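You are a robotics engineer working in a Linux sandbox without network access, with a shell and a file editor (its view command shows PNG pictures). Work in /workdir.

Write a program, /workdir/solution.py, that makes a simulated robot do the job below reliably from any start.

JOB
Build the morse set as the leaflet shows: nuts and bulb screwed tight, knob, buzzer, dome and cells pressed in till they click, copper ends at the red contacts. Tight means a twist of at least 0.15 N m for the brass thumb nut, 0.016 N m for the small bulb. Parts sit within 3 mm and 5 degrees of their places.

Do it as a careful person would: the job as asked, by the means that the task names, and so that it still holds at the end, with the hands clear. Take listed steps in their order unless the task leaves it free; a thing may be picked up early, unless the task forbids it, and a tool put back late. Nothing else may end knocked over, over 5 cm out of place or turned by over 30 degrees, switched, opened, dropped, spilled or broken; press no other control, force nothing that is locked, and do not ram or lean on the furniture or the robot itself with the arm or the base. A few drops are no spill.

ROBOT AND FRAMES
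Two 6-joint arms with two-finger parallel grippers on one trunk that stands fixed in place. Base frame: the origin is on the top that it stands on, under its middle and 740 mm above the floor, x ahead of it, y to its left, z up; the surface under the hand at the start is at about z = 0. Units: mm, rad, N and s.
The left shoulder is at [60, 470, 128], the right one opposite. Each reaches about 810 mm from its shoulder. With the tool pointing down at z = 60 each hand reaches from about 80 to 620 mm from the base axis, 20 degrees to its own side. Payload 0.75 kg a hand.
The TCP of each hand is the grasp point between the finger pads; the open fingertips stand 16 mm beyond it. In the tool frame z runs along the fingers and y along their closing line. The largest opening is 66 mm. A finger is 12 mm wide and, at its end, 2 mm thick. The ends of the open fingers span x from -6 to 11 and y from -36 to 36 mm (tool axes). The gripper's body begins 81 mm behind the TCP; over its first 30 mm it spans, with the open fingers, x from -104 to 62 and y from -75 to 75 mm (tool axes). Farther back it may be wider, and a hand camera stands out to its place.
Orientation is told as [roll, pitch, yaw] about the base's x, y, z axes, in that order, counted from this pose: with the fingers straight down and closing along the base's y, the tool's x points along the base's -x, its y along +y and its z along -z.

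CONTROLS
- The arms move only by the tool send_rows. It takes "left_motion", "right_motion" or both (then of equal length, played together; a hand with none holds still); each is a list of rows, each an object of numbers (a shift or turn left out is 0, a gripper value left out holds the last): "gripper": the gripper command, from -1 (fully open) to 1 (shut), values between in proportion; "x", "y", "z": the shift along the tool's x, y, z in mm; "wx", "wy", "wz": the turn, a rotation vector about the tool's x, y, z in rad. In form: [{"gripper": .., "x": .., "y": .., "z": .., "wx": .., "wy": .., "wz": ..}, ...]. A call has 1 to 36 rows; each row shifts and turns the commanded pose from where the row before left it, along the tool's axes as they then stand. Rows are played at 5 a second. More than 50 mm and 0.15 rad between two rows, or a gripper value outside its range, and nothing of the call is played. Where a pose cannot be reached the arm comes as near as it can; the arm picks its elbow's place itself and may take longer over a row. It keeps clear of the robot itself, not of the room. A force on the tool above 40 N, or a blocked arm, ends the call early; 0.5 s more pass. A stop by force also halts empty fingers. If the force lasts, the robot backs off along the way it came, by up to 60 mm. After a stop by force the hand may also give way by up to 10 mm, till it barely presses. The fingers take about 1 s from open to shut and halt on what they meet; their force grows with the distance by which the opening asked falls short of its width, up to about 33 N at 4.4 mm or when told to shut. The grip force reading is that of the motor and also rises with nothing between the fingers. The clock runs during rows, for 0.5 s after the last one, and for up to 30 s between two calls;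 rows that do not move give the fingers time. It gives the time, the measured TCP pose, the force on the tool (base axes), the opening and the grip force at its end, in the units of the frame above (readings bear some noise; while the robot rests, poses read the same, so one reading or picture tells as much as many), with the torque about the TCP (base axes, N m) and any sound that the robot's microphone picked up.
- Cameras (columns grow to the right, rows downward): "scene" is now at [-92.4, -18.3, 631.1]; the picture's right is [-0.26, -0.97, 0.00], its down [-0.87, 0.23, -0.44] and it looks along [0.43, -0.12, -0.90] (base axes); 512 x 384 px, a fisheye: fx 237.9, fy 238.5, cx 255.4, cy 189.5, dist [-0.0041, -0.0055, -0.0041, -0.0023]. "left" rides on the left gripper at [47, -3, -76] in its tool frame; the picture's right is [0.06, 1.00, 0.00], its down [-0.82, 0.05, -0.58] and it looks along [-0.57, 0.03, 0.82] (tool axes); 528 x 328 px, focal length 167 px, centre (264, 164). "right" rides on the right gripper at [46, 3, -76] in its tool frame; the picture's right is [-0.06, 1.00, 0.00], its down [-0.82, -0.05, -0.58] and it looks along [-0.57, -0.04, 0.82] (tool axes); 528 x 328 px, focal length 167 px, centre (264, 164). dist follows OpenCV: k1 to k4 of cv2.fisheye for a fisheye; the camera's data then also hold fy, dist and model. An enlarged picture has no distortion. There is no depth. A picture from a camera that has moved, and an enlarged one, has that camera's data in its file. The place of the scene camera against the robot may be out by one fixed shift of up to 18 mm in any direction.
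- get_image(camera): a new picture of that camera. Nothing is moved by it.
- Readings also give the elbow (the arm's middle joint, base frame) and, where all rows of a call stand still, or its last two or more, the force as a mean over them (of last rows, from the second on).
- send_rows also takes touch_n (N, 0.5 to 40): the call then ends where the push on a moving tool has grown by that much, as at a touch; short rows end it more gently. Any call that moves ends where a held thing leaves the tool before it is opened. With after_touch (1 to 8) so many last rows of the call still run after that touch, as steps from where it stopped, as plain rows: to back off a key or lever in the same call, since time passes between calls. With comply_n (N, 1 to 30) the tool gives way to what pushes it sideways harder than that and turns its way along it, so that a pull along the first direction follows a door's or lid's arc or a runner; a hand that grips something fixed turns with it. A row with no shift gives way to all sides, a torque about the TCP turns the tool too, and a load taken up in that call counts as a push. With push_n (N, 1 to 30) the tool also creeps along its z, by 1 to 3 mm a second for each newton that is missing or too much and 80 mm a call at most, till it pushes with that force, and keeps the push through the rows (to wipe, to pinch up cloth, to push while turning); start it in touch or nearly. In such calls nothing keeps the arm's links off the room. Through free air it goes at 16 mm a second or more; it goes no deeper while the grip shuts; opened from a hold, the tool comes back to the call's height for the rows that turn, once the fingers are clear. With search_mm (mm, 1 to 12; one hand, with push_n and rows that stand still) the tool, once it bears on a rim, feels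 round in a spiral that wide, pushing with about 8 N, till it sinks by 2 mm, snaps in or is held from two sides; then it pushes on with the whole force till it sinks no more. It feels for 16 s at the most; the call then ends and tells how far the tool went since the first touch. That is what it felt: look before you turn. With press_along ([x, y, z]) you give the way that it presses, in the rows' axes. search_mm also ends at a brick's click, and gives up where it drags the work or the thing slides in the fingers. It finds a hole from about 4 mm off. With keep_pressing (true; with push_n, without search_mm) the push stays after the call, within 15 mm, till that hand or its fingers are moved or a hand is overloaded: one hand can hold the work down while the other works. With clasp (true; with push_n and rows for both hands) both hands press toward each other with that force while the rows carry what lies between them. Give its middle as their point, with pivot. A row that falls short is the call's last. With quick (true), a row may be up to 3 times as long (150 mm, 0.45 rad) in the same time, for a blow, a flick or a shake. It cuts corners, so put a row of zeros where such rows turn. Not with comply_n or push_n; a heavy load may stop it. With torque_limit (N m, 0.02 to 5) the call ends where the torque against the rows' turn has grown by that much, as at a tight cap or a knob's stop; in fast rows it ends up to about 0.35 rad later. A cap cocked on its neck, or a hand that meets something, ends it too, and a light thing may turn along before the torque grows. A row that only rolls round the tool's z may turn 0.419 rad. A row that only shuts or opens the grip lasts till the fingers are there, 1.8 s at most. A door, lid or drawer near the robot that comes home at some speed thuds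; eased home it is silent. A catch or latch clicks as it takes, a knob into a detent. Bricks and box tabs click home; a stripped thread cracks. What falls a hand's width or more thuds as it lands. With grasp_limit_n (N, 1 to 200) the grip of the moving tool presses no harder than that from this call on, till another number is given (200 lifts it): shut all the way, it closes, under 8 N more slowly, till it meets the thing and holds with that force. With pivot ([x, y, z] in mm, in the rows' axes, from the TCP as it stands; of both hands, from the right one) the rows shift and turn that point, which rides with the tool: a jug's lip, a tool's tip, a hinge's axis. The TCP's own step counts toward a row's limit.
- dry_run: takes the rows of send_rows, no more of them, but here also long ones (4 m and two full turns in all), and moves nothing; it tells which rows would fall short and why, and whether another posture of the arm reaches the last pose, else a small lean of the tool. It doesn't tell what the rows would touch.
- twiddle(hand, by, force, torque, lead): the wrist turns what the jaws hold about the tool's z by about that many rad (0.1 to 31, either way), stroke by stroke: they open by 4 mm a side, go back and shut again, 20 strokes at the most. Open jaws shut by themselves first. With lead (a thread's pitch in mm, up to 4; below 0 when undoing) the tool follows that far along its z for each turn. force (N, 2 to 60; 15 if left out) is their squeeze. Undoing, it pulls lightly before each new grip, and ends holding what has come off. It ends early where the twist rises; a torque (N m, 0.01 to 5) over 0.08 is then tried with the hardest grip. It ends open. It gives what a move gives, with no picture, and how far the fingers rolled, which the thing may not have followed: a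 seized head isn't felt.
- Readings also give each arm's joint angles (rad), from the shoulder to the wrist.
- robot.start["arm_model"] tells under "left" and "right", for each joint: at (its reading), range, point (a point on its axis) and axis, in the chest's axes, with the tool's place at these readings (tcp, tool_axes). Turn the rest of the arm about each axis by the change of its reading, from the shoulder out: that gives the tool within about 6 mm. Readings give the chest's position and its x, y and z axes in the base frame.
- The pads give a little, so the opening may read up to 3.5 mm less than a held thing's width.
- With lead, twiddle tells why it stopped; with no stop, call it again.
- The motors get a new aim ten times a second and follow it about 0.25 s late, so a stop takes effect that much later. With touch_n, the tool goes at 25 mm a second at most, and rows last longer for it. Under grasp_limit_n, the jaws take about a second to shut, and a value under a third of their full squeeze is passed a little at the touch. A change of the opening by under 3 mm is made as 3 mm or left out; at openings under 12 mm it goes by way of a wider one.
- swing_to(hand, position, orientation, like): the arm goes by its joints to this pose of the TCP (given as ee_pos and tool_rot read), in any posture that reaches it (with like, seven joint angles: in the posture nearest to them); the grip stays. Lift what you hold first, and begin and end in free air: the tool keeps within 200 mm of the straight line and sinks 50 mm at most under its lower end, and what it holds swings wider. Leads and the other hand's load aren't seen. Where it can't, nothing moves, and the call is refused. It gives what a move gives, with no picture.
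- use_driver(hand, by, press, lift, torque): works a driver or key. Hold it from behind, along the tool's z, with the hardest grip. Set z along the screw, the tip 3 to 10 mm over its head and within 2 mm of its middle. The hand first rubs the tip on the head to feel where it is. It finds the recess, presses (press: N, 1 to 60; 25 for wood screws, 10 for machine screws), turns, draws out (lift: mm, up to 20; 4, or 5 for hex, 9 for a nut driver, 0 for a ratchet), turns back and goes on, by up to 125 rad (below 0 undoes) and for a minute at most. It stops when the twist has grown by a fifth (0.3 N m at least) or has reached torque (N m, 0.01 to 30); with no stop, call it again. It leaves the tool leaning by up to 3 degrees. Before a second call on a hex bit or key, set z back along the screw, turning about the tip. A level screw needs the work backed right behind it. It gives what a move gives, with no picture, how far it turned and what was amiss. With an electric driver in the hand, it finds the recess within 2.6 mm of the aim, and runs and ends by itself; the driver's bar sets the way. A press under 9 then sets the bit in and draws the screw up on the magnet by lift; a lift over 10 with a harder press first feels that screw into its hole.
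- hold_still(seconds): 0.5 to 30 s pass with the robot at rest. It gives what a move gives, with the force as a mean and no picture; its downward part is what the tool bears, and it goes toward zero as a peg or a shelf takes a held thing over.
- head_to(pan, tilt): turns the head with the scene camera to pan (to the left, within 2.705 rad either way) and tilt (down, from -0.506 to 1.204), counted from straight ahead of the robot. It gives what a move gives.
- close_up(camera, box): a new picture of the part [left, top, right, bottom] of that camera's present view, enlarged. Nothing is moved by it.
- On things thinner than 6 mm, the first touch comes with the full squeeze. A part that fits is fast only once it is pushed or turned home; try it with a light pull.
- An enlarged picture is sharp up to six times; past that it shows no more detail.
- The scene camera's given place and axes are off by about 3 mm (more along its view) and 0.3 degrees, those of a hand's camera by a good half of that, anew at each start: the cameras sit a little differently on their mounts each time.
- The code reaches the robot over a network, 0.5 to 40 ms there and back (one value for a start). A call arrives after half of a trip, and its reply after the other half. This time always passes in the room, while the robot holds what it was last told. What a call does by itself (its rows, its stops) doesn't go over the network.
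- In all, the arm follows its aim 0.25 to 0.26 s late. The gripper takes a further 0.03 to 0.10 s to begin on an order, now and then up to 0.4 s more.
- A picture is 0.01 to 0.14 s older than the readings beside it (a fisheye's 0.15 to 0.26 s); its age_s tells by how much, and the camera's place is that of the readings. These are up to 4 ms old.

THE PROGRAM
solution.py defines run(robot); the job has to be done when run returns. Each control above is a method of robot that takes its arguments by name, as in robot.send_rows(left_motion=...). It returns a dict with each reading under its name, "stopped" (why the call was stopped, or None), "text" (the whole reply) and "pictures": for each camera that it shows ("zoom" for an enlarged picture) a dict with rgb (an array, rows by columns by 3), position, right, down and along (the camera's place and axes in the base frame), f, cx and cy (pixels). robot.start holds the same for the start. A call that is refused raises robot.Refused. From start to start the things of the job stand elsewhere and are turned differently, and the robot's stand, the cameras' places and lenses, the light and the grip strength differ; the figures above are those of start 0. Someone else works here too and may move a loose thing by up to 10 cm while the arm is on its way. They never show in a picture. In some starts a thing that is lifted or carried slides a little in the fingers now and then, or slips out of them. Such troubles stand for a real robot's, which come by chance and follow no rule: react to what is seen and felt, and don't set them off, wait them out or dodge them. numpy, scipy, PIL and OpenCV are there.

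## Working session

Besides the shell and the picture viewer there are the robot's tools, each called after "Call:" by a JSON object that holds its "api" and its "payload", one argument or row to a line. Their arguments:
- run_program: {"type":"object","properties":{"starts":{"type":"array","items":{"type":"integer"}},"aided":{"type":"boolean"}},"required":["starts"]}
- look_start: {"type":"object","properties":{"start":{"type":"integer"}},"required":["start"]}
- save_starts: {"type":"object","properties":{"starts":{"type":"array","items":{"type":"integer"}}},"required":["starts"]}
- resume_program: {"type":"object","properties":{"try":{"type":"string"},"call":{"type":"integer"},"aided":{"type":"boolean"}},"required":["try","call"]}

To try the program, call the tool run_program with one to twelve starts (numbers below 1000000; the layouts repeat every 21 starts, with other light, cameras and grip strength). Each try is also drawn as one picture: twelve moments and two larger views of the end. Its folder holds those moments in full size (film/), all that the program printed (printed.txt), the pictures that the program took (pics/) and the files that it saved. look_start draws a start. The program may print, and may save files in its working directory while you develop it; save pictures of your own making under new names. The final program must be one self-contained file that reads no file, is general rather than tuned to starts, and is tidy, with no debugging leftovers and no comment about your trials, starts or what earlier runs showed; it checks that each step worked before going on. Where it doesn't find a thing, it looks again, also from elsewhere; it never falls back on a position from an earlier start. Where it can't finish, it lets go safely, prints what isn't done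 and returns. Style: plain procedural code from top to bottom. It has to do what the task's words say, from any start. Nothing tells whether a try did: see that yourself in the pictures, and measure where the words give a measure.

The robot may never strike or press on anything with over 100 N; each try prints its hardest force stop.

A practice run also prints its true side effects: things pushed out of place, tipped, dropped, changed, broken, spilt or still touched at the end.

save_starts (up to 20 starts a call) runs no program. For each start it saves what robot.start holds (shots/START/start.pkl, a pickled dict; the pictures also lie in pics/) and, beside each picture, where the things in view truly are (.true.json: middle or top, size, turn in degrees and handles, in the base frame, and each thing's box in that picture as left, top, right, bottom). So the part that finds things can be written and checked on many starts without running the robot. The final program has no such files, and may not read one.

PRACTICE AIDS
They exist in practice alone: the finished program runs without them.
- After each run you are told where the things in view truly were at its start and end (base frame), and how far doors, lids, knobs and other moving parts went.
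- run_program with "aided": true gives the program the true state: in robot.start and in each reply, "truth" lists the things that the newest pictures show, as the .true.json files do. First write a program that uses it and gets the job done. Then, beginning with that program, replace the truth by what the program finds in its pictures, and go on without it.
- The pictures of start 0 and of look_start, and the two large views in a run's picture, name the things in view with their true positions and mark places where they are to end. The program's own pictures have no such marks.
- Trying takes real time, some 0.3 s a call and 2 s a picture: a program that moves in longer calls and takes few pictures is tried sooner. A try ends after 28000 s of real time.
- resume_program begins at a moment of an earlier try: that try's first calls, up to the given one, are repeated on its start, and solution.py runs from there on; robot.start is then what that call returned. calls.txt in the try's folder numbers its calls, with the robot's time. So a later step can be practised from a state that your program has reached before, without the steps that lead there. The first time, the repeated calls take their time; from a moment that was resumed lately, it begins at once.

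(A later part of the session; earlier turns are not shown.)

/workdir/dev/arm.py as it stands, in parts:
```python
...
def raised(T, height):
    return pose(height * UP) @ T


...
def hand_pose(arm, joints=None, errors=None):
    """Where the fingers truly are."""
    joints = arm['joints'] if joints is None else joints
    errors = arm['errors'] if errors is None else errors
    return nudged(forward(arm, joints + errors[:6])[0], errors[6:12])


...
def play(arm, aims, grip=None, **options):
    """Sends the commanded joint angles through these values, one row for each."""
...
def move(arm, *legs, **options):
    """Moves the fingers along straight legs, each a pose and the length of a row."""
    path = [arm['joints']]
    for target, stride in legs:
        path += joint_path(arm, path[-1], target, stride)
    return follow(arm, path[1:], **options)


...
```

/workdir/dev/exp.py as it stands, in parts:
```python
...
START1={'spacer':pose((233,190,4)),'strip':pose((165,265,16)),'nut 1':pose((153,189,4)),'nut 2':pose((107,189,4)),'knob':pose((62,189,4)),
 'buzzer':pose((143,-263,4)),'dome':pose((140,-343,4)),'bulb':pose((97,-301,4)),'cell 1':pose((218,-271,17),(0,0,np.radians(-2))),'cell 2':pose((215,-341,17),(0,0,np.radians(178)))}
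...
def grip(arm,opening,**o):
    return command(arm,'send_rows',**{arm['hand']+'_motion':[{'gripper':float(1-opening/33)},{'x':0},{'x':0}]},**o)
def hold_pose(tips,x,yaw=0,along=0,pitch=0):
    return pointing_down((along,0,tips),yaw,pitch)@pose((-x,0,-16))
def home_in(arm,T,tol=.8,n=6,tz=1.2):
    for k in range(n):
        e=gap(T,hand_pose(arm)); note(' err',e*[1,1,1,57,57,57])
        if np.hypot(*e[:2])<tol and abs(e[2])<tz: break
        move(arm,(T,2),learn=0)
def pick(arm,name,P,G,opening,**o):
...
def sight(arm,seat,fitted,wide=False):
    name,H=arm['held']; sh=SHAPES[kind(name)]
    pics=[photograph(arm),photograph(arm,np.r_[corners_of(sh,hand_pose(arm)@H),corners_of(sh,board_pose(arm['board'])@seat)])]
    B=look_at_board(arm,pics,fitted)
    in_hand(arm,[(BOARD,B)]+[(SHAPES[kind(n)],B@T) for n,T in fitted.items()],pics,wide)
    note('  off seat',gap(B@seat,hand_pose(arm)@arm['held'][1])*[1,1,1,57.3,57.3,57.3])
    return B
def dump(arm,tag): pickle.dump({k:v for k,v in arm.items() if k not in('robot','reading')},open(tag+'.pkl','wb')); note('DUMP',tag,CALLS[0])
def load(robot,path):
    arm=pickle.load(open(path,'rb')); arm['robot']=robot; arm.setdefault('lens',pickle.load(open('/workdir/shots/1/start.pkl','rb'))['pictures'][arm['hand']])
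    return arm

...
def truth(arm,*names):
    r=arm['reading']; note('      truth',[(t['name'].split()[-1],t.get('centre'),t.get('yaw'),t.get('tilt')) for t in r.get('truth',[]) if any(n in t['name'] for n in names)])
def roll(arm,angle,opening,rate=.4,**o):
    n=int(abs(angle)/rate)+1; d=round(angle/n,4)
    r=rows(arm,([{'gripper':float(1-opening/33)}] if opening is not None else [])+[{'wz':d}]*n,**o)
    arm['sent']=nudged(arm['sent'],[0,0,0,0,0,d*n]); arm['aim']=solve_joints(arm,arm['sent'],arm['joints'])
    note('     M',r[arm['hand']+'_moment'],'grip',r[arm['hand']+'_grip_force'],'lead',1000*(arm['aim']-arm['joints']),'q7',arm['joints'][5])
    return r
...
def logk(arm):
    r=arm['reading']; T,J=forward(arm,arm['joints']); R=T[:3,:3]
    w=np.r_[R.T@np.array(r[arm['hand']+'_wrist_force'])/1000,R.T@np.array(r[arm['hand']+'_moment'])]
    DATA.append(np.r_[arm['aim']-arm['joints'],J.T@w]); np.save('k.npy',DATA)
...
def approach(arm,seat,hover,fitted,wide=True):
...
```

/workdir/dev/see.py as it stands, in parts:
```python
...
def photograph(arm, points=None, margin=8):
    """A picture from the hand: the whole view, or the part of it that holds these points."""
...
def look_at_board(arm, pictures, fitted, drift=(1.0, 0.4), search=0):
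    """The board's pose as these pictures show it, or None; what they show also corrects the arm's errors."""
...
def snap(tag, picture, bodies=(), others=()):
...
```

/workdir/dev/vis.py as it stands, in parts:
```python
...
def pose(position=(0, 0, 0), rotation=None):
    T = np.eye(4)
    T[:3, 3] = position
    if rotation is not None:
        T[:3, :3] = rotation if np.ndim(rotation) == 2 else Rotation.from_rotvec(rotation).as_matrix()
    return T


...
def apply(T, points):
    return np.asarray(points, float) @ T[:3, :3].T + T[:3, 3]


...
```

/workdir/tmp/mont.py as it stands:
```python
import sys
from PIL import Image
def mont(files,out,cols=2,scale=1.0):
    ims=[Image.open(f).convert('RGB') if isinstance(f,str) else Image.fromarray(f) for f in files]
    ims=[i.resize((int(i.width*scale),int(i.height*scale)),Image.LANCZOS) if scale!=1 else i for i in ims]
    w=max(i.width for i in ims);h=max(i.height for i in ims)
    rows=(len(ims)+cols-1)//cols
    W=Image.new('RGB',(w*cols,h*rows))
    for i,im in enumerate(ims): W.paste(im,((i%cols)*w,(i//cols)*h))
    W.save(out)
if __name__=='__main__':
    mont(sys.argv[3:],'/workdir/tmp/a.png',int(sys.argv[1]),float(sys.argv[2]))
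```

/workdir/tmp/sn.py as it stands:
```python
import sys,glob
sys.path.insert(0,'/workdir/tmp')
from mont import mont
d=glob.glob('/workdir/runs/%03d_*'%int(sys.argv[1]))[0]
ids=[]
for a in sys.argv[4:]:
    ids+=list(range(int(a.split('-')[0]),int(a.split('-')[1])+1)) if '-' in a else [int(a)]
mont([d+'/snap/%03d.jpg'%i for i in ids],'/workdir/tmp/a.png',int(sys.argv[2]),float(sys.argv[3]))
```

```bash
cd /workdir; cat runs/020_start1/log.txt | cut -c1-250 | sed -e "s/, ('tray'[^)]*)//" | grep -v snap
```

```text
   #1 l swing_to 0  t 0.7 [395.8, 469.6, 284.2] w 66.0 F [0.2, -0.3, -3.6]
   #2 l send_rows 18  t 4.9 [200.4, 278.9, 220.8] w 66.0 F [2.0, -0.5, 4.8]
   #3 r swing_to 0  t 5.6 [370.7, -408.9, 290.4] w 66.0 F [4.0, 0.2, 0.6]
   #4 r send_rows 23  t 10.7 [181.9, -57.6, 94.2] w 66.0 F [-2.8, -10.8, -0.1]
mount [-0.82, 0.82, 0.31, -0.0, 0.0, -0.0] [np.float64(0.96), np.float64(0.96), np.float64(0.96), np.float64(0.96), np.float64(0.96)]
board 0.923 [0.61, 3.49, 1.27, 1.52, -0.71, 1.84] sd [0.1, 0.1, 0.18, 0.21, 0.14, 0.05]
  errors [-0.18, 0.16, 0.1, 1.73, -0.49, 0.23] [-0.01, -0.01, 0.03] [-0.02, 0.02, 0.01] [180.86, -15.22] -89.171
   #8 r send_rows 20  t 15.7 [194.93, -46.66, 84.72] w 66.0 F [0.0, -1.4, 1.0]
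board 0.922 [0.15, -0.59, -0.16, -0.04, 0.18, 0.03] sd [0.08, 0.11, 0.19, 0.21, 0.13, 0.05]
  errors [-0.19, 0.11, 0.14, 1.66, -0.41, 0.25] [0.02, -0.35, 0.04] [-0.02, 0.09, 0.01] [180.9, -16.18] -89.16
   #10 r send_rows 30  t 22.4 [212.79, -57.26, 86.6] w 66.0 F [5.1, 14.4, -0.7]
board 0.949 [0.48, -0.17, 0.04, -0.02, -0.15, 0.01] sd [0.1, 0.12, 0.31, 0.24, 0.2, 0.07]
  errors [-0.17, 0.12, 0.14, 1.64, -0.49, 0.53] [0.08, -0.31, 0.04] [-0.01, 0.15, 0.02] [181.0, -15.89] -89.428
   #12 r send_rows 36  t 30.2 [202.35, 0.79, 74.34] w 66.0 F [-2.2, -10.2, -0.6]
   #13 r send_rows 2  t 31.2 [202.66, 1.99, 74.05] w 66.0 F [-0.6, -0.9, 1.2]
board 0.935 [-0.31, -0.23, -0.17, 0.03, 0.12, -0.09] sd [0.05, 0.07, 0.13, 0.15, 0.11, 0.04]
  errors [-0.19, 0.08, 0.18, 1.64, -0.45, 0.37] [0.13, -0.29, 0.07] [-0.05, 0.16, 0.01] [180.9, -16.26] -89.294
DUMP cal 14
   #15 r send_rows 36  t 39.0 [146.06, -262.5, 103.85] w 66.0 F [2.6, 7.9, -1.0]
   #16 r send_rows 1  t 39.7 [145.96, -262.6, 103.75] w 66.0 F [3.3, 8.3, -0.2]
buzzer 0.931 [0.16, 2.25, 0.2, 0.01, -0.04, -1.2] sd [0.08, 0.08, 0.24, 0.24, 0.19, 2.01]
   #18 r send_rows 14  t 43.1 [145.45, -259.55, 53.11] w 46.0 F [0.1, 1.4, 4.4]
buzzer 0.919 [-0.44, -0.14, 0.24, 0.03, -0.03, -0.17] sd [0.07, 0.07, 0.15, 0.22, 0.17, 1.4]
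   #20 r send_rows 14  t 46.5 [145.79, -258.81, 30.04] w 46.0 F [1.4, 1.3, 5.9]
 err [-0.52, 2.14, -0.59, -0.15, -0.16, 0.21]
   #21 r send_rows 4  t 47.8 [145.01, -258.09, 31.16] w 46.0 F [3.1, 6.6, -4.3]
 err [0.28, 2.84, -1.71, -0.49, 0.02, 0.14]
   #22 r send_rows 4  t 49.1 [145.98, -261.59, 30.24] w 46.0 F [0.2, -0.2, 1.7]
 err [-0.78, -0.63, -0.79, 0.01, -0.1, 0.03]
   #23 r send_rows 3  t 50.2 [144.19, -261.07, 30.16] w 46.0 F [0.0, -1.9, 3.6]
 err [1.03, -0.16, -0.72, 0.02, 0.24, -0.08]
   #24 r send_rows 3  t 51.3 [144.49, -261.37, 29.96] w 46.0 F [-1.5, -1.0, 4.0]
 err [0.72, -0.45, -0.52, 0.01, 0.23, -0.19]
   #25 r send_rows 3  t 52.4 [144.81, -261.08, 28.77] w 46.0 F [-1.3, -1.4, 2.9]
 err [0.41, -0.15, 0.68, 0.01, 0.23, -0.19]
   #26 r send_rows 3  t 53.9 [145.0, -260.32, 28.85] w 28.5 F [0.4, 1.2, 4.6]
buzzer 0.915 [-0.51, -0.09, -0.4, -0.08, 0.03, -0.0] sd [0.08, 0.06, 0.11, 0.21, 0.18, 0.3]
  held [2.51, -0.08, 24.73] [0.07, -0.2, 0.19]
   #28 r send_rows 20  t 58.5 [144.55, -263.04, 84.9] w 28.5 F [0.2, 0.6, -7.9]
buzzer 0.984 [0.0, -0.03, -0.02, -0.08, 0.04, -0.01] sd [0.07, 0.05, 0.11, 0.18, 0.18, 0.3]
  held [2.51, -0.11, 24.75] [0.15, -0.16, 0.2]
   #30 r send_rows 34  t 65.8 [221.94, -42.72, 56.57] w 28.5 F [1.2, 1.8, 4.7]
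board 0.921 [-0.27, 0.01, -0.41, 0.11, 0.09, 0.08] sd [0.03, 0.06, 0.11, 0.1, 0.06, 0.04]
  errors [-0.19, 0.04, 0.24, 1.68, -0.44, 0.35] [0.12, -0.25, 0.05] [-0.01, 0.18, 0.01] [180.61, -16.29] -89.22
buzzer 0.908 [-0.22, -0.03, 0.08, -0.11, 0.48, -0.01] sd [0.12, 0.06, 0.14, 0.19, 0.24, 0.39]
  held [2.73, -0.14, 24.67] [0.26, 0.32, 0.21]
  off seat [-1.97, 0.86, 14.55, -0.18, 1.12, -0.07]
   #33 r send_rows 6  t 67.8 [223.55, -43.59, 53.02] w 28.5 F [2.5, 5.6, 0.9]
board 0.929 [0.25, -0.04, -0.47, 0.05, 0.06, 0.01] sd [0.03, 0.05, 0.1, 0.1, 0.06, 0.04]
  errors [-0.2, -0.02, 0.32, 1.7, -0.45, 0.35] [0.11, -0.21, 0.03] [0.01, 0.18, 0.01] [180.4, -16.83] -89.225
buzzer 0.972 [0.12, -0.01, -0.08, -0.0, -0.21, -0.01] sd [0.07, 0.05, 0.11, 0.18, 0.18, 0.3]
  held [2.61, -0.14, 24.75] [0.26, 0.11, 0.21]
  off seat [0.33, 0.43, 10.74, -0.04, -0.01, -0.2]
 err [-0.32, 0.43, -0.74, 0.04, -0.01, 0.2]
   #36 r send_rows 3  t 69.0 [222.91, -44.48, 51.73] w 28.5 F [4.0, 7.9, 0.4]
 err [0.43, -0.25, 0.66, 0.08, -0.03, -0.04]
      truth [('board', [183.0, -18.0, 20.0], -90.0, 0), ('buzzer', [223.0, -46.0, 37.0], 90.0, 0)]
DUMP hover 36
   #37 r send_rows 7  t 70.9 [222.57, -43.74, 43.95] w 28.5 F [0.6, -0.1, 10.0]
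      truth [('board', [183.0, -18.0, 20.0], -90.0, 0), ('buzzer', [223.0, -46.0, 29.0], 90.0, 1)]
   #38 r send_rows 5  t 72.5 [222.68, -43.83, 43.77] w 28.5 F [-2.5, -7.0, 14.6]
     push 5 off [-0.66, 0.4, 1.37] tilt [0.61, -0.17, 1.12] lead [-0.97, 12.69, 2.83, 1.48, 2.92, 1.02]
      truth [('board', [183.0, -18.0, 20.0], -90.0, 0), ('buzzer', [223.0, -46.0, 29.0], 90.0, 0)]
     push 10 off [-0.15, -0.2, 0.48] tilt [0.62, -0.06, 1.11] lead [1.33, 19.71, 7.33, 0.34, 5.24, 4.14]
      truth [('board', [183.0, -18.0, 20.0], -90.0, 0), ('buzzer', [223.0, -46.0, 28.0], 90.0, 0)]
   #40 r send_rows 5  t 75.5 [223.19, -44.42, 42.78] w 28.5 F [-0.4, -4.2, 21.2]
     push 15 off [-0.15, -0.2, 0.38] tilt [0.61, -0.06, 0.94] lead [1.32, 27.13, 14.08, 1.27, 5.54, 1.1]
      truth [('board', [183.0, -18.0, 20.0], -90.0, 0), ('buzzer', [223.0, -46.0, 28.0], 90.0, 0)]
   #41 r send_rows 5  t 77.0 [223.19, -44.32, 42.78] w 28.5 F [-0.4, 1.8, 27.0]
     push 20 off [-0.15, -0.1, 0.38] tilt [0.61, -0.06, 0.94] lead [1.24, 34.45, 21.35, 2.17, 5.48, 1.03]
      truth [('board', [183.0, -18.0, 20.0], -90.0, 0), ('buzzer', [223.0, -46.0, 28.0], 90.0, 0)]
   #42 r send_rows 5  t 78.5 [223.09, -44.32, 42.59] w 28.5 F [2.4, 7.7, 31.8]
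     push 25 off [-0.25, -0.09, 0.19] tilt [0.61, 0.05, 0.94] lead [1.85, 41.43, 28.52, 1.01, 5.14, 2.53]
      truth [('board', [183.0, -18.0, 20.0], -90.0, 0), ('buzzer', [223.0, -46.0, 28.0], 90.0, 0)]
board 0.929 [-0.26, -0.28, -0.19, 0.03, 0.03, 0.03] sd [0.04, 0.05, 0.09, 0.08, 0.06, 0.04]
  errors [-0.2, -0.05, 0.35, 1.71, -0.46, 0.35] [0.11, -0.19, 0.01] [0.02, 0.19, 0.01] [180.04, -16.73] -89.196
buzzer 0.981 [0.01, 0.02, 0.26, -0.05, 0.03, -0.0] sd [0.15, 0.07, 0.16, 0.23, 0.28, 0.3]
  held [2.6, -0.12, 24.48] [0.32, 0.14, 0.22]
  off seat [0.05, 0.04, 0.6, 0.3, 0.21, -0.1]
DUMP in 44
```

```bash
cd /workdir; grep -n "#39" runs/020_start1/log.txt; python tmp/sn.py 20 3 0.55 7-14; python -c "
import numpy as np
d=np.load('runs/020_start1/k.npy'); np.set_printoptions(precision=3,suppress=True,linewidth=150); print(d[:,:6]*1000); print(d[:,6:])"
```

```text
77:   #39 r send_rows 5  t 74.0 [223.19, -44.42, 42.88] w 28.5 F [-1.2, -3.2, 19.2] heard: snap
[[  1.651  -4.755  -0.952  -2.628  -2.789  -1.017]
 [  3.549 -16.538   2.648  -4.85   -9.875   1.009]
 [  1.532 -21.101  -1.421   0.125  -5.414  -3.923]
 [ -3.322   3.898  -3.305   5.336  -1.936  -6.246]
 [ -0.969  12.689   2.83    1.483   2.921   1.019]
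 [  1.335  19.712   7.331   0.343   5.237   4.137]
 [  1.323  27.129  14.082   1.272   5.535   1.105]
 [  1.245  34.454  21.354   2.168   5.479   1.032]
 [  1.848  41.427  28.521   1.006   5.137   2.531]]
[[ -0.193  -2.057  -1.726  -0.137  -0.181  -0.024]
 [ -0.176  -0.579  -1.924  -0.006  -0.941   0.041]
 [ -0.401  -0.64   -2.737  -0.221  -1.553   0.013]
 [ -0.282  -4.228  -2.426  -0.094   0.304   0.   ]
 [ -0.122  -6.328  -1.832   0.032   1.179   0.03 ]
 [ -0.045  -8.521  -4.163  -0.168   0.602   0.021]
 [ -0.521  -9.463  -4.578  -0.155   0.643  -0.005]
 [  0.43  -12.593  -8.015   0.232  -0.503   0.045]
 [  0.165 -14.92  -11.047   0.172  -1.394   0.094]]
```

View /workdir/tmp/a.png

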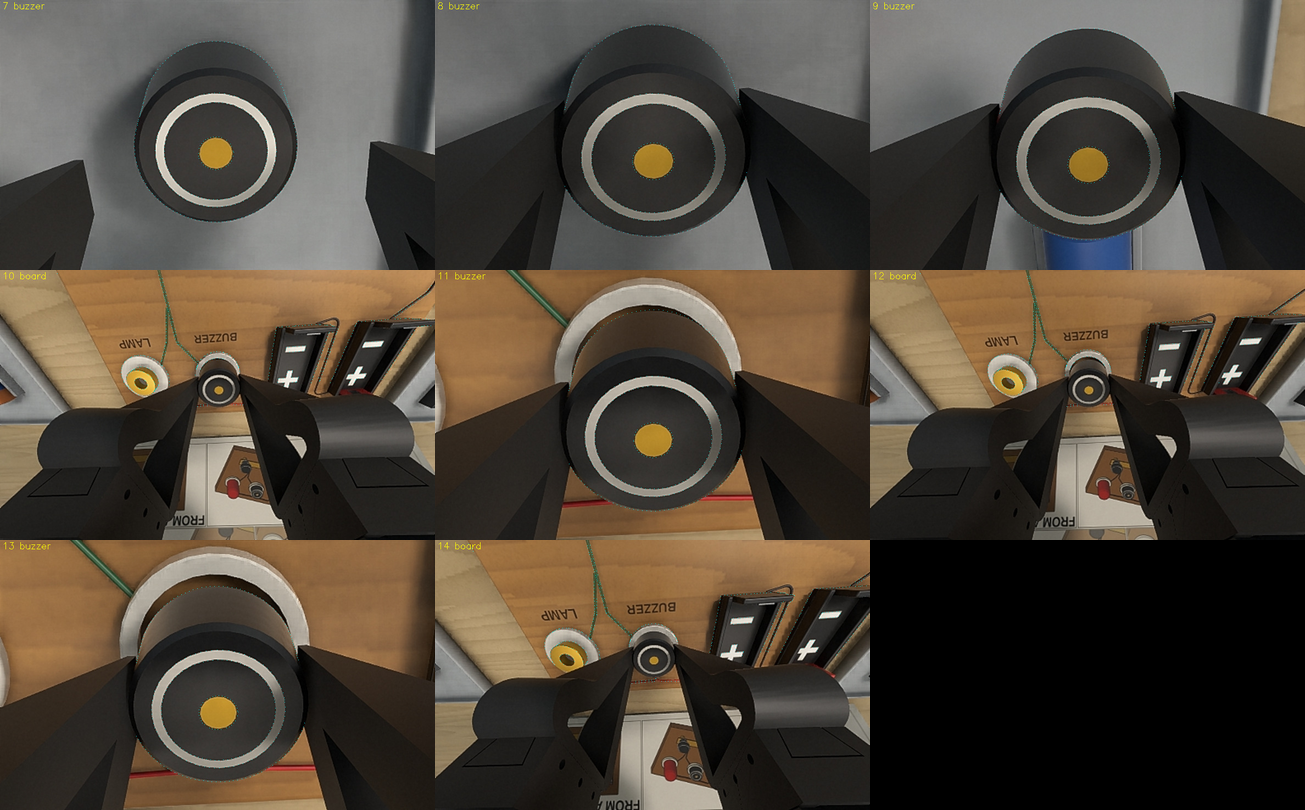

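```bash
cd /workdir
sed -i 's/^K=np.array.*/K=np.array([300,300,280,30,30,8.2])/' dev/exp.py
cat > solution.py <<'EOF'
import sys; sys.path.insert(0,'/workdir/dev')
from exp import *
def run(robot):
    a=load(robot,'/workdir/runs/020_start1/in.pkl'); CALLS[0]=44
    fitted={'buzzer':pose((*RING,18))}
    T=hand_pose(a); play(a,[a['joints']+a['lead'].mean(0)]*2); grip(a,42); a['held']=None
    move(a,(raised(T,40),8))
    pick(a,'bulb',START1['bulb'],hold_pose(18,1.5),30,grasp_limit_n=12)
    seat=pose((*SOCKET,22),(0,0,np.pi/2))
    G=approach(a,seat,11.5,fitted); truth(a,'bulb','board'); dump(a,'hover')
    move(a,(raised(G,4),2)); logk(a); truth(a,'bulb','board')
    sight(a,seat,fitted); dump(a,'on')
    move(a,(raised(G,0),2)); logk(a); truth(a,'bulb','board')
    sight(a,seat,fitted); dump(a,'on2')
EOF
```

```text
(no output)
```

Call:
{"api": "resume_program", "payload": {
  "try": "020_start1",
  "call": 44,
  "aided": true
}}

```text
start 1: the program ran to its end; ended at 126 s after 31 calls; force stops 0; side effects: morse bulb is still touched; picture: runs/021_start1/film.png
truly, at the start (base frame, mm): morse board middle [183.0, -18.0, 20.0], turned -90.0 degrees; spacer block middle [233.0, 190.0, 10.0], turned 0.0 degrees; brass strip middle [165.0, 265.0, 21.0], turned 0.0 degrees; brass thumb nut middle [153.0, 189.0, 11.0], turned 90.0 degrees; brass thumb nut middle [107.0, 189.0, 11.0], turned 90.0 degrees; round cell middle [218.0, -271.0, 17.0], turned -92.0 degrees; round cell middle [215.0, -341.0, 17.0], turned 88.0 degrees; key knob middle [62.0, 189.0, 15.0], turned 90.0 degrees; buzzer middle [143.0, -263.0, 14.0], turned 88.0 degrees; lamp dome middle [140.0, -343.0, 23.0], turned 88.0 degrees; orange t-shirt middle [289.0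, 547.0, 31.0], its own corners (two of the hem, then the upper outer ends) [[321.0, 558.0, 9.0], [295.0, 565.0, 1.0], [231.0, 633.0, 1.0], [316.0, 447.0, 2.0]], the middle of its top edge [245.0, 530.0, 2.0], 21% lying open; buzzer parts tray middle [167.0, -304.0, 7.0], turned -92.0 degrees; magnifying glass middle [630.0, 560.0, 9.0], turned -65.0 degrees; tape measure middle [650.0, -530.0, 33.0], turned -70.0 degrees; key parts tray middle [165.0, 225.0, 10.0], turned -90.0 degrees; morse set leaflet middle [415.0, -15.0, 133.0], turned -89.0 degrees
truly, at the end (base frame, mm): morse board middle [183.0, -19.0, 20.0], turned -90.0 degrees; spacer block middle [233.0, 190.0, 10.0], turned 0.0 degrees; brass strip middle [165.0, 265.0, 21.0], turned 0.0 degrees; brass thumb nut middle [153.0, 189.0, 11.0], turned 90.0 degrees; brass thumb nut middle [107.0, 189.0, 11.0], turned 90.0 degrees; round cell middle [218.0, -271.0, 17.0], turned -92.0 degrees; round cell middle [215.0, -341.0, 17.0], turned 88.0 degrees; key knob middle [62.0, 189.0, 15.0], turned 90.0 degrees; buzzer middle [223.0, -47.0, 28.0], turned 90.0 degrees; small bulb middle [223.0, -111.0, 43.0], turned 87.0 degrees; lamp dome middle [140.0, -343.0, 23.0], turned 88.0 degrees; morse set leaflet middle [415.0, -15.0, 133.0], turned -89.0 degrees; buzzer parts tray middle [167.0, -304.0, 7.0], turned -92.0 degrees; key parts tray middle [165.0, 225.0, 10.0], turned -90.0 degrees; orange t-shirt middle [289.0, 547.0, 31.0], its own corners (two of the hem, then the upper outer ends) [[321.0, 558.0, 9.0], [295.0, 565.0, 1.0], [231.0, 633.0, 1.0], [316.0, 447.0, 2.0]], the middle of its top edge [245.0, 530.0, 2.0], 21% lying open
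```

```bash
cd /workdir; cat runs/021_start1/log.txt | cut -c1-200 | sed -e "s/, ('tray'[^)]*)//" | grep -v "  snap\|errors"
```

```text
   #45 r send_rows 2  t 79.4 [222.81, -44.33, 42.72] w 28.5 F [-1.5, -1.9, -1.3]
   #46 r send_rows 3  t 80.7 [222.9, -45.02, 42.63] w 41.5 F [-1.0, -2.0, 0.1]
   #47 r send_rows 14  t 84.1 [222.61, -45.9, 77.04] w 41.5 F [0.4, 2.1, -6.8]
   #48 r send_rows 26  t 89.8 [98.76, -299.52, 111.67] w 65.5 F [2.4, 7.0, -0.4]
bulb 0.984 [-0.68, 1.21, 0.38, -0.02, 0.06, 1.05] sd [0.19, 0.11, 0.6, 0.28, 0.29, 3.78]
   #50 r send_rows 14  t 93.2 [97.06, -298.72, 60.5] w 30.5 F [0.0, -0.2, 5.2]
bulb 0.652 [-0.8, 0.05, 0.19, 0.01, -0.01, 0.12] sd [0.23, 0.11, 0.62, 0.28, 0.3, 1.9]
   #52 r send_rows 16  t 96.9 [96.79, -298.64, 39.03] w 30.5 F [0.1, 1.8, 5.6]
 err [0.21, 1.08, -0.45, -0.18, 0.06, -0.41]
   #53 r send_rows 4  t 98.2 [96.78, -299.15, 38.52] w 30.5 F [-0.7, 3.7, 0.2]
 err [0.23, 0.57, 0.05, 0.06, 0.06, -0.18]
   #54 r send_rows 3 {'grasp_limit_n': 12} t 100.5 [97.48, -300.42, 38.23] w 12.3 F [0.8, 7.3, -0.6]
bulb 0.427 [-1.0, 0.1, -0.15, -0.04, 0.04, 0.0] sd [0.18, 0.12, 0.29, 0.29, 0.4, 0.3]
  held [2.24, 0.1, 34.1] [-0.02, -0.03, 0.17]
   #56 r send_rows 21  t 105.3 [96.28, -301.22, 93.83] w 12.2 F [0.6, 0.4, -6.4]
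bulb 0.333 [-0.01, 0.03, -0.01, -0.03, 0.01, -0.0] sd [0.18, 0.14, 0.29, 0.29, 0.4, 0.3]
  held [2.25, 0.13, 34.11] [0.01, -0.02, 0.17]
   #58 r send_rows 34  t 112.7 [222.56, -109.19, 70.58] w 12.2 F [-0.4, -1.0, 3.1]
board 0.907 [0.2, 0.07, -0.83, 0.0, -0.07, -0.09] sd [0.04, 0.09, 0.13, 0.12, 0.05, 0.04]
bulb 0.579 [-0.6, -0.04, -0.06, -0.1, 2.03, -0.0] sd [0.39, 0.15, 1.02, 0.37, 2.19, 0.4]
  held [2.85, 0.1, 34.17] [0.11, 2.01, 0.18]
  off seat [-1.45, -0.66, 15.19, -0.28, 2.39, 0.11]
   #61 r send_rows 8  t 115.0 [223.17, -107.22, 65.83] w 12.2 F [4.1, 8.0, 0.9]
board 0.915 [-0.02, -0.04, 0.03, 0.01, 0.01, -0.0] sd [0.04, 0.09, 0.12, 0.12, 0.05, 0.05]
bulb 0.602 [-0.01, -0.03, 0.02, -0.04, 0.02, -0.0] sd [0.18, 0.12, 0.25, 0.28, 0.38, 0.3]
  held [2.86, 0.07, 34.15] [0.15, 2.04, 0.18]
  off seat [-0.11, -0.09, 10.07, -0.43, 0.1, -0.06]
 err [0.11, 0.16, 1.43, 0.43, 0.1, 0.04]
   #64 r send_rows 3  t 116.3 [222.76, -107.35, 65.03] w 12.2 F [3.5, 9.3, -1.0]
 err [0.7, -0.08, 2.7, 0.4, 0.06, 0.04]
   #65 r send_rows 4  t 117.6 [222.8, -107.84, 63.67] w 12.2 F [4.7, 12.7, -2.0]
 err [0.72, -0.57, 4.06, 0.06, 0.28, -0.01]
   #66 r send_rows 5  t 119.1 [223.28, -108.13, 64.95] w 12.2 F [0.6, 0.8, -5.2]
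 err [0.2, -0.86, 2.79, 0.28, 0.23, -0.02]
   #67 r send_rows 4  t 120.4 [223.77, -106.83, 66.74] w 12.2 F [-1.5, -3.4, -5.2]
 err [-0.38, 0.44, 1.02, 0.16, 0.12, -0.03]
   #68 r send_rows 3  t 121.5 [224.58, -106.24, 66.93] w 12.2 F [4.0, 7.2, 0.7]
 err [-1.21, 1.01, 0.86, -0.06, -0.1, 0.09]
   #69 r send_rows 3  t 122.6 [222.38, -108.45, 63.95] w 12.2 F [4.7, 10.5, -0.8]
      truth [('board', [183.0, -18.0, 20.0], -90.0, 0), ('bulb', [223.0, -111.0, 45.0], 87.0, 2)]
DUMP hover 69
   #70 r send_rows 5  t 124.2 [222.8, -107.38, 61.94] w 12.2 F [-1.1, -0.4, 12.1]
      truth [('board', [183.0, -19.0, 20.0], -90.0, 0), ('bulb', [223.0, -110.0, 43.0], 88.0, 0)]
board 0.908 [0.37, -0.33, -0.06, -0.03, -0.01, -0.11] sd [0.04, 0.09, 0.12, 0.12, 0.05, 0.05]
bulb 0.518 [-0.07, 0.01, 0.05, -0.04, 0.07, -0.0] sd [0.21, 0.14, 0.26, 0.29, 0.39, 0.3]
  held [2.93, 0.09, 34.1] [0.18, 2.11, 0.18]
  off seat [0.07, 0.36, 6.01, -0.12, 0.0, 0.12]
DUMP on 72
   #73 r send_rows 5  t 125.9 [223.6, -107.42, 58.58] w 12.3 F [-0.9, -1.3, 14.0]
      truth [('board', [183.0, -19.0, 20.0], -90.0, 0), ('bulb', [223.0, -111.0, 43.0], 87.0, 0)]
board 0.894 [0.29, -0.16, -0.03, -0.02, 0.03, -0.01] sd [0.04, 0.09, 0.12, 0.12, 0.05, 0.05]
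bulb 0.322 [0.56, -0.23, 0.11, -0.01, 0.0, -0.01] sd [0.19, 0.14, 0.28, 0.29, 0.4, 0.3]
  held [2.37, -0.15, 34.01] [0.19, 2.11, 0.19]
  off seat [1.23, 0.26, 2.83, 0.18, 0.04, 0.24]
DUMP on2 75
```

```bash
cd /workdir; grep "  snap" runs/021_start1/log.txt | tr -d '\n'; python tmp/sn.py 21 3 0.6 1-4 6 8 10 12
```

```text
      snap 1 bulb      snap 2 bulb      snap 3 bulb      snap 4 bulb      snap 5 board      snap 6 bulb      snap 7 board      snap 8 bulb      snap 9 board      snap 10 bulb      snap 11 board      snap 12 bulb
```

View /workdir/tmp/a.png

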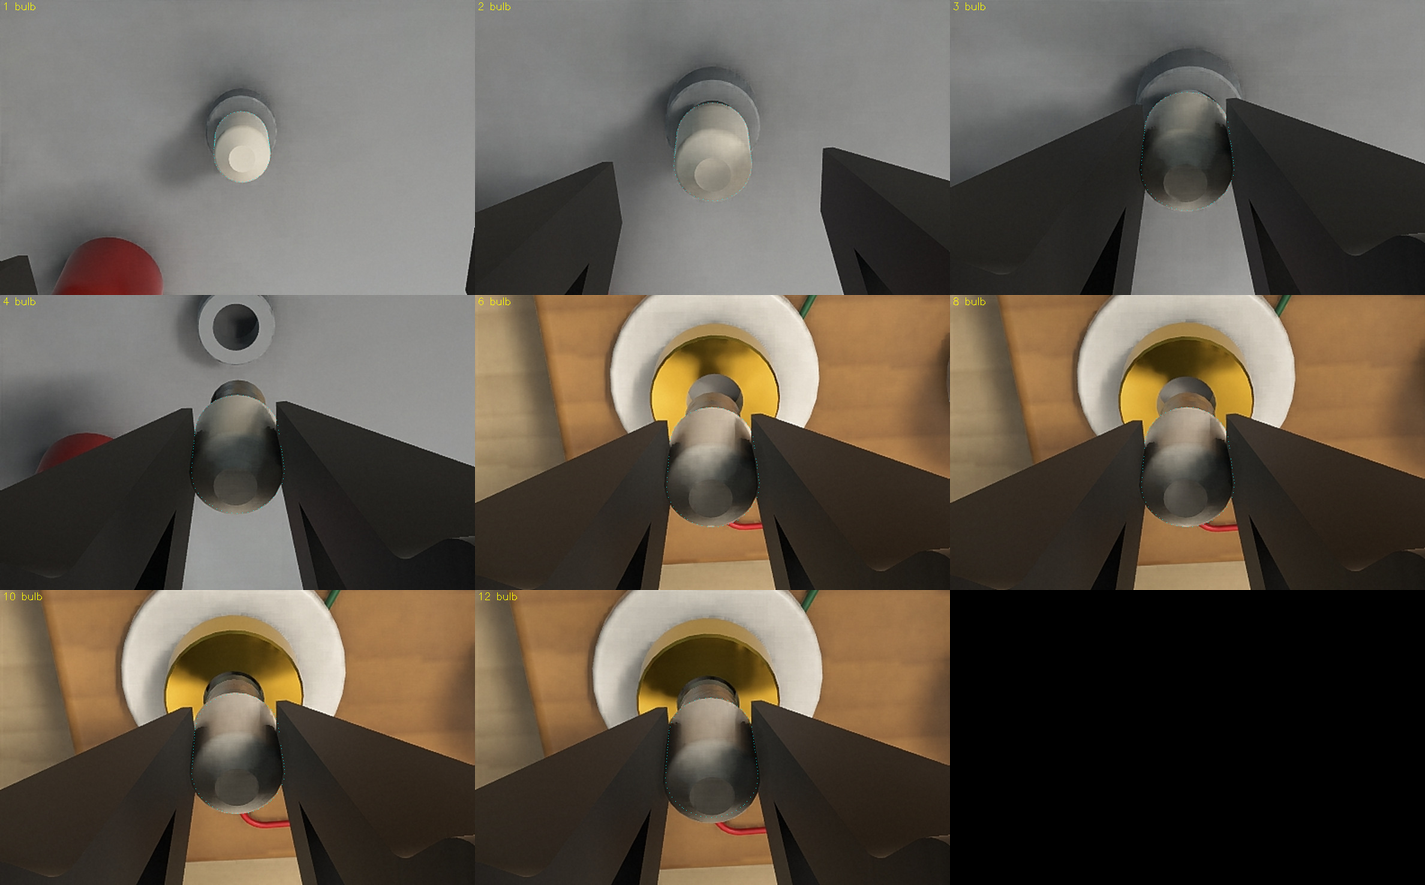

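```bash
cd /workdir; cat > solution.py <<'EOF'
import sys; sys.path.insert(0,'/workdir/dev')
from exp import *
def run(robot):
    a=load(robot,'/workdir/runs/021_start1/on.pkl'); CALLS[0]=72
    r=roll(a,1.5,None,.2); truth(a,'bulb','board')
    play(a,[a['joints']+a['lead'].mean(0)]*2)
    T=hand_pose(a)
    for k in range(16):
        roll(a,-2,22)
        if k==0: a['held']=None; snap('open',photograph(a,apply(hand_pose(a),[(-20,-20,30),(20,20,0)])))
        if k in(3,6):
            T=raised(hand_pose(a),-2); move(a,(T,2),learn=0)
        r=roll(a,2,0,.3,grasp_limit_n=6); truth(a,'bulb','board')
        if r['stopped']: break
    roll(a,-1,22)
    snap('open',photograph(a,apply(hand_pose(a),[(-20,-20,30),(20,20,0)]))); dump(a,'done')
EOF
```

```text
(no output)
```

Call:
{"api": "resume_program", "payload": {
  "try": "021_start1",
  "call": 72,
  "aided": true
}}

```text
start 1: the program ran to its end; ended at 258 s after 39 calls; force stops 0; side effects: morse is still touched; picture: runs/022_start1/film.png
truly, at the start (base frame, mm): morse board middle [183.0, -18.0, 20.0], turned -90.0 degrees; spacer block middle [233.0, 190.0, 10.0], turned 0.0 degrees; brass strip middle [165.0, 265.0, 21.0], turned 0.0 degrees; brass thumb nut middle [153.0, 189.0, 11.0], turned 90.0 degrees; brass thumb nut middle [107.0, 189.0, 11.0], turned 90.0 degrees; round cell middle [218.0, -271.0, 17.0], turned -92.0 degrees; round cell middle [215.0, -341.0, 17.0], turned 88.0 degrees; key knob middle [62.0, 189.0, 15.0], turned 90.0 degrees; buzzer middle [143.0, -263.0, 14.0], turned 88.0 degrees; lamp dome middle [140.0, -343.0, 23.0], turned 88.0 degrees; orange t-shirt middle [289.0, 547.0, 31.0], its own corners (two of the hem, then the upper outer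 ends) [[321.0, 558.0, 9.0], [295.0, 565.0, 1.0], [231.0, 633.0, 1.0], [316.0, 447.0, 2.0]], the middle of its top edge [245.0, 530.0, 2.0], 21% lying open; buzzer parts tray middle [167.0, -304.0, 7.0], turned -92.0 degrees; magnifying glass middle [630.0, 560.0, 9.0], turned -65.0 degrees; tape measure middle [650.0, -530.0, 33.0], turned -70.0 degrees; key parts tray middle [165.0, 225.0, 10.0], turned -90.0 degrees; morse set leaflet middle [415.0, -15.0, 133.0], turned -89.0 degrees
truly, at the end (base frame, mm): morse board middle [184.0, -23.0, 20.0], turned -91.0 degrees; spacer block middle [233.0, 190.0, 10.0], turned 0.0 degrees; brass strip middle [165.0, 265.0, 21.0], turned 0.0 degrees; brass thumb nut middle [153.0, 189.0, 11.0], turned 90.0 degrees; brass thumb nut middle [107.0, 189.0, 11.0], turned 90.0 degrees; round cell middle [218.0, -271.0, 17.0], turned -92.0 degrees; round cell middle [215.0, -341.0, 17.0], turned 88.0 degrees; key knob middle [62.0, 189.0, 15.0], turned 90.0 degrees; buzzer middle [224.0, -51.0, 28.0], turned 89.0 degrees; small bulb middle [223.0, -115.0, 37.0], turned 87.0 degrees; lamp dome middle [140.0, -343.0, 23.0], turned 88.0 degrees; buzzer parts tray middle [167.0, -304.0, 7.0], turned -92.0 degrees; morse set leaflet middle [415.0, -15.0, 133.0], turned -89.0 degrees; key parts tray middle [165.0, 225.0, 10.0], turned -90.0 degrees; orange t-shirt middle [289.0, 547.0, 31.0], its own corners (two of the hem, then the upper outer ends) [[321.0, 558.0, 9.0], [295.0, 565.0, 1.0], [231.0, 633.0, 1.0], [316.0, 447.0, 2.0]], the middle of its top edge [245.0, 530.0, 2.0], 21% lying open
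```

```bash
cd /workdir; cat runs/022_start1/log.txt | cut -c1-200 | grep -v "  snap\|errors" | awk '/send_rows 7  /{getline; next} {print}' | sed -e 's/send_rows//; s/{.grasp_limit_n.: 6}//' | paste - - - | cut -c1-330 | sed -e 's/  */ /g'
```

```text
 #73 r 8 t 126.3 [221.17, -108.38, 59.85] w 12.4 F [-2.4, -3.4, 10.6]	 M [-0.02, 0.04, 0.06] grip 10.7 lead [-4.73, 2.51, -5.19, 0.31, -7.49, 2.54] q7 2.654	 truth [('board', [183.0, -19.0, 20.0], -90.0, 0), ('bulb', [223.0, -110.0, 42.0], 0.0, 1)]
 #74 r 2 t 127.2 [221.07, -108.38, 59.75] w 12.3 F [0.5, 2.9, 4.0]	 #77 r 8 t 132.7 [220.57, -107.38, 59.36] w 12.7 F [0.1, 2.2, 3.0]	 M [-0.26, 0.13, -0.02] grip 7.0 lead [-3.36, -9.47, -6.25, 0.98, 0.07, 4.86] q7 2.645
 truth [('board', [183.0, -19.0, 20.0], -90.0, 0), ('bulb', [222.0, -111.0, 42.0], -113.0, 0)]	 #79 r 8 t 137.5 [220.48, -107.49, 59.06] w 12.4 F [-0.9, -2.6, 1.2]	 M [-0.16, -0.01, 0.05] grip 6.8 lead [-3.51, -9.64, -7.14, 1.05, 1.0, 2.72] q7 2.648
 truth [('board', [183.0, -19.0, 20.0], -90.0, 0), ('bulb', [222.0, -111.0, 41.0], 135.0, 0)]	 #81 r 8 t 142.6 [220.56, -107.98, 58.86] w 12.2 F [-2.4, -4.4, 0.1]	 M [-0.05, 0.05, 0.04] grip 8.3 lead [-2.92, -11.25, -5.46, 1.19, -3.44, 4.57] q7 2.646
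 truth [('board', [183.0, -19.0, 20.0], -90.0, 0), ('bulb', [222.0, -111.0, 40.0], 21.0, 0)]	 #83 r 4 t 146.4 [221.2, -108.96, 54.07] w 22.2 F [0.9, 1.5, 4.1]	 #84 r 8 t 149.3 [219.59, -108.41, 52.47] w 12.2 F [-0.9, -1.7, 0.4]
 M [-0.04, 0.2, -0.05] grip 7.6 lead [-3.88, -6.61, -5.05, -1.01, 1.81, 4.15] q7 2.646	 truth [('board', [182.0, -20.0, 20.0], -90.0, 0), ('bulb', [222.0, -113.0, 40.0], -95.0, 1)]	 #86 r 8 t 154.1 [219.88, -109.62, 51.45] w 12.4 F [-2.0, -2.3, 3.4]
 M [-0.09, 0.04, 0.07] grip 6.9 lead [-2.84, -8.2, -6.56, 0.83, 0.09, 4.44] q7 2.646	 truth [('board', [183.0, -20.0, 20.0], -90.0, 0), ('bulb', [222.0, -112.0, 39.0], 150.0, 0)]	 #88 r 8 t 159.5 [219.29, -109.31, 50.97] w 12.4 F [-3.2, -6.6, 0.8]
 M [0.07, -0.02, 0.0] grip 7.8 lead [-3.15, -8.63, -7.72, -2.24, 2.57, 7.57] q7 2.643	 truth [('board', [182.0, -21.0, 20.0], -91.0, 0), ('bulb', [221.0, -113.0, 39.0], 39.0, 0)]	 #90 r 4 t 163.9 [220.41, -110.2, 46.36] w 22.4 F [-0.2, -0.7, 4.2]
 #91 r 8 t 166.8 [219.8, -111.03, 46.06] w 12.4 F [-0.8, -0.2, 9.7]	 M [-0.2, 0.11, 0.08] grip 7.0 lead [-0.53, -3.06, -3.08, -1.82, -7.31, 17.07] q7 2.634	 truth [('board', [182.0, -21.0, 20.0], -91.0, 0), ('bulb', [221.0, -113.0, 38.0], -68.0, 0)]
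 #93 r 8 t 177.1 [219.61, -108.77, 46.05] w 12.4 F [1.4, 3.9, 10.2]	 M [-0.26, 0.16, 0.07] grip 6.7 lead [-4.75, -4.02, -1.73, 1.9, 0.55, 8.8] q7 2.642	 truth [('board', [182.0, -21.0, 20.0], -91.0, 0), ('bulb', [221.0, -113.0, 38.0], -160.0, 0)]
 #95 r 8 t 187.0 [219.7, -109.65, 46.05] w 12.7 F [-0.6, -1.6, 4.5]	 M [-0.18, 0.19, -0.03] grip 5.1 lead [-3.34, -4.74, -0.6, 1.01, -5.01, 5.99] q7 2.645	 truth [('board', [183.0, -22.0, 20.0], -91.0, 0), ('bulb', [222.0, -114.0, 37.0], 98.0, 0)]
 #97 r 8 t 196.4 [220.2, -111.23, 46.06] w 12.7 F [0.9, 2.4, 6.6]	 M [-0.19, 0.07, 0.11] grip 3.4 lead [0.61, -3.05, -3.1, -1.83, -7.35, 16.52] q7 2.635	 truth [('board', [183.0, -22.0, 20.0], -91.0, 0), ('bulb', [222.0, -114.0, 37.0], 86.0, 0)]
 #99 r 8 t 206.4 [220.41, -110.54, 46.35] w 12.7 F [-1.3, -1.8, 7.2]	 M [-0.24, 0.1, 0.12] grip 3.5 lead [-0.83, -2.53, -2.82, 1.06, -4.61, 12.66] q7 2.639	 truth [('board', [183.0, -22.0, 20.0], -90.0, 0), ('bulb', [222.0, -114.0, 37.0], 87.0, 0)]
 #101 r 8 t 216.0 [220.91, -110.54, 46.15] w 12.7 F [0.6, 2.2, 7.4]	 M [-0.23, 0.06, 0.04] grip 3.6 lead [0.34, -3.45, -2.19, 1.08, -4.31, 12.91] q7 2.639	 truth [('board', [183.0, -22.0, 20.0], -90.0, 0), ('bulb', [223.0, -114.0, 37.0], 87.0, 0)]
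 #103 r 8 t 226.6 [220.71, -109.76, 46.04] w 12.4 F [-2.4, -4.9, 6.0]	 M [-0.03, 0.05, 0.06] grip 4.8 lead [-1.71, -3.61, -2.4, 3.04, -0.75, 11.84] q7 2.64	 truth [('board', [184.0, -22.0, 20.0], -90.0, 0), ('bulb', [223.0, -114.0, 37.0], 87.0, 0)]
 #105 r 8 t 236.9 [220.12, -108.66, 46.06] w 12.1 F [0.4, 2.1, 3.3]	 M [0.03, -0.02, 0.08] grip 3.9 lead [-2.98, -4.66, -0.67, 0.3, 0.53, 9.96] q7 2.642	 truth [('board', [184.0, -23.0, 20.0], -91.0, 0), ('bulb', [222.0, -116.0, 37.0], 86.0, 0)]
 #107 r 8 t 245.9 [220.71, -111.74, 46.06] w 12.5 F [0.3, 0.7, 6.4]	 M [-0.21, 0.06, 0.11] grip 6.0 lead [1.05, -0.03, -7.82, 1.23, -1.6, 21.69] q7 2.63	 truth [('board', [184.0, -23.0, 20.0], -91.0, 0), ('bulb', [223.0, -115.0, 37.0], 86.0, 0)]
 #109 r 8 t 255.9 [221.11, -111.14, 46.05] w 12.3 F [-1.7, -5.2, 7.0]	 M [-0.21, 0.14, 0.02] grip 5.6 lead [1.41, -2.29, -4.36, 1.12, -3.24, 14.29] q7 2.638	 truth [('board', [184.0, -23.0, 20.0], -91.0, 0), ('bulb', [223.0, -115.0, 37.0], 86.0, 0)]
 #110 r 4 t 258.2 [219.37, -110.41, 45.57] w 22.4 F [0.3, 2.5, 5.0]	 M [-0.25, 0.16, -0.08] grip 0.6 lead [-3.21, -3.57, -4.28, -0.18, -1.99, -2.55] q7 1.654	DUMP done 111
```

```bash
cd /workdir
cat > solution.py <<'EOF'
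import sys; sys.path.insert(0,'/workdir/dev')
from exp import *
def run(robot):
    a=load(robot,'/workdir/runs/022_start1/done.pkl'); CALLS[0]=111; a['lead']=LEAD.copy()
    T=hand_pose(a); move(a,(raised(T,22),4),learn=0)
    fitted={'buzzer':pose((*RING,18)),'bulb':pose((*SOCKET,21.8))}
    B=look_at_board(a,[photograph(a)],fitted,(4,1))
    T[:3,3]=apply(B,(*SOCKET,21.8+18+16)); T=T@pose((-1.5,0,0))
    move(a,(T,2)); home_in(a,T)
    snap('open',photograph(a,apply(hand_pose(a),[(-20,-20,30),(20,20,0)])))
    for f in (9,12,12,16,16,22,22,200,200):
        r=roll(a,.7,0,.15,grasp_limit_n=f); truth(a,'bulb','board')
        if r['stopped'] or 'heard' in r['text']: break
        roll(a,-.7,22)
EOF
```

```text
(no output)
```

Call:
{"api": "resume_program", "payload": {
  "try": "022_start1",
  "call": 111,
  "aided": true
}}

```text
start 1: the program ran to its end; ended at 301 s after 24 calls; force stops 0; side effects: none; picture: runs/023_start1/film.png
truly, at the start (base frame, mm): morse board middle [183.0, -18.0, 20.0], turned -90.0 degrees; spacer block middle [233.0, 190.0, 10.0], turned 0.0 degrees; brass strip middle [165.0, 265.0, 21.0], turned 0.0 degrees; brass thumb nut middle [153.0, 189.0, 11.0], turned 90.0 degrees; brass thumb nut middle [107.0, 189.0, 11.0], turned 90.0 degrees; round cell middle [218.0, -271.0, 17.0], turned -92.0 degrees; round cell middle [215.0, -341.0, 17.0], turned 88.0 degrees; key knob middle [62.0, 189.0, 15.0], turned 90.0 degrees; buzzer middle [143.0, -263.0, 14.0], turned 88.0 degrees; lamp dome middle [140.0, -343.0, 23.0], turned 88.0 degrees; orange t-shirt middle [289.0, 547.0, 31.0], its own corners (two of the hem, then the upper outer ends) [[321.0, 558.0, 9.0], [295.0, 565.0, 1.0], [231.0, 633.0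, 1.0], [316.0, 447.0, 2.0]], the middle of its top edge [245.0, 530.0, 2.0], 21% lying open; buzzer parts tray middle [167.0, -304.0, 7.0], turned -92.0 degrees; magnifying glass middle [630.0, 560.0, 9.0], turned -65.0 degrees; tape measure middle [650.0, -530.0, 33.0], turned -70.0 degrees; key parts tray middle [165.0, 225.0, 10.0], turned -90.0 degrees; morse set leaflet middle [415.0, -15.0, 133.0], turned -89.0 degrees
truly, at the end (base frame, mm): morse board middle [184.0, -23.0, 20.0], turned -91.0 degrees; spacer block middle [233.0, 190.0, 10.0], turned 0.0 degrees; brass strip middle [165.0, 265.0, 21.0], turned 0.0 degrees; brass thumb nut middle [153.0, 189.0, 11.0], turned 90.0 degrees; brass thumb nut middle [107.0, 189.0, 11.0], turned 90.0 degrees; round cell middle [218.0, -271.0, 17.0], turned -92.0 degrees; round cell middle [215.0, -341.0, 17.0], turned 88.0 degrees; key knob middle [62.0, 189.0, 15.0], turned 90.0 degrees; buzzer middle [223.0, -52.0, 28.0], turned 89.0 degrees; small bulb middle [222.0, -116.0, 37.0], turned 86.0 degrees; lamp dome middle [140.0, -343.0, 23.0], turned 88.0 degrees; buzzer parts tray middle [167.0, -304.0, 7.0], turned -92.0 degrees; morse set leaflet middle [415.0, -15.0, 133.0], turned -89.0 degrees; key parts tray middle [165.0, 225.0, 10.0], turned -90.0 degrees; orange t-shirt middle [289.0, 547.0, 31.0], its own corners (two of the hem, then the upper outer ends) [[321.0, 558.0, 9.0], [295.0, 565.0, 1.0], [231.0, 633.0, 1.0], [316.0, 447.0, 2.0]], the middle of its top edge [245.0, 530.0, 2.0], 21% lying open
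```

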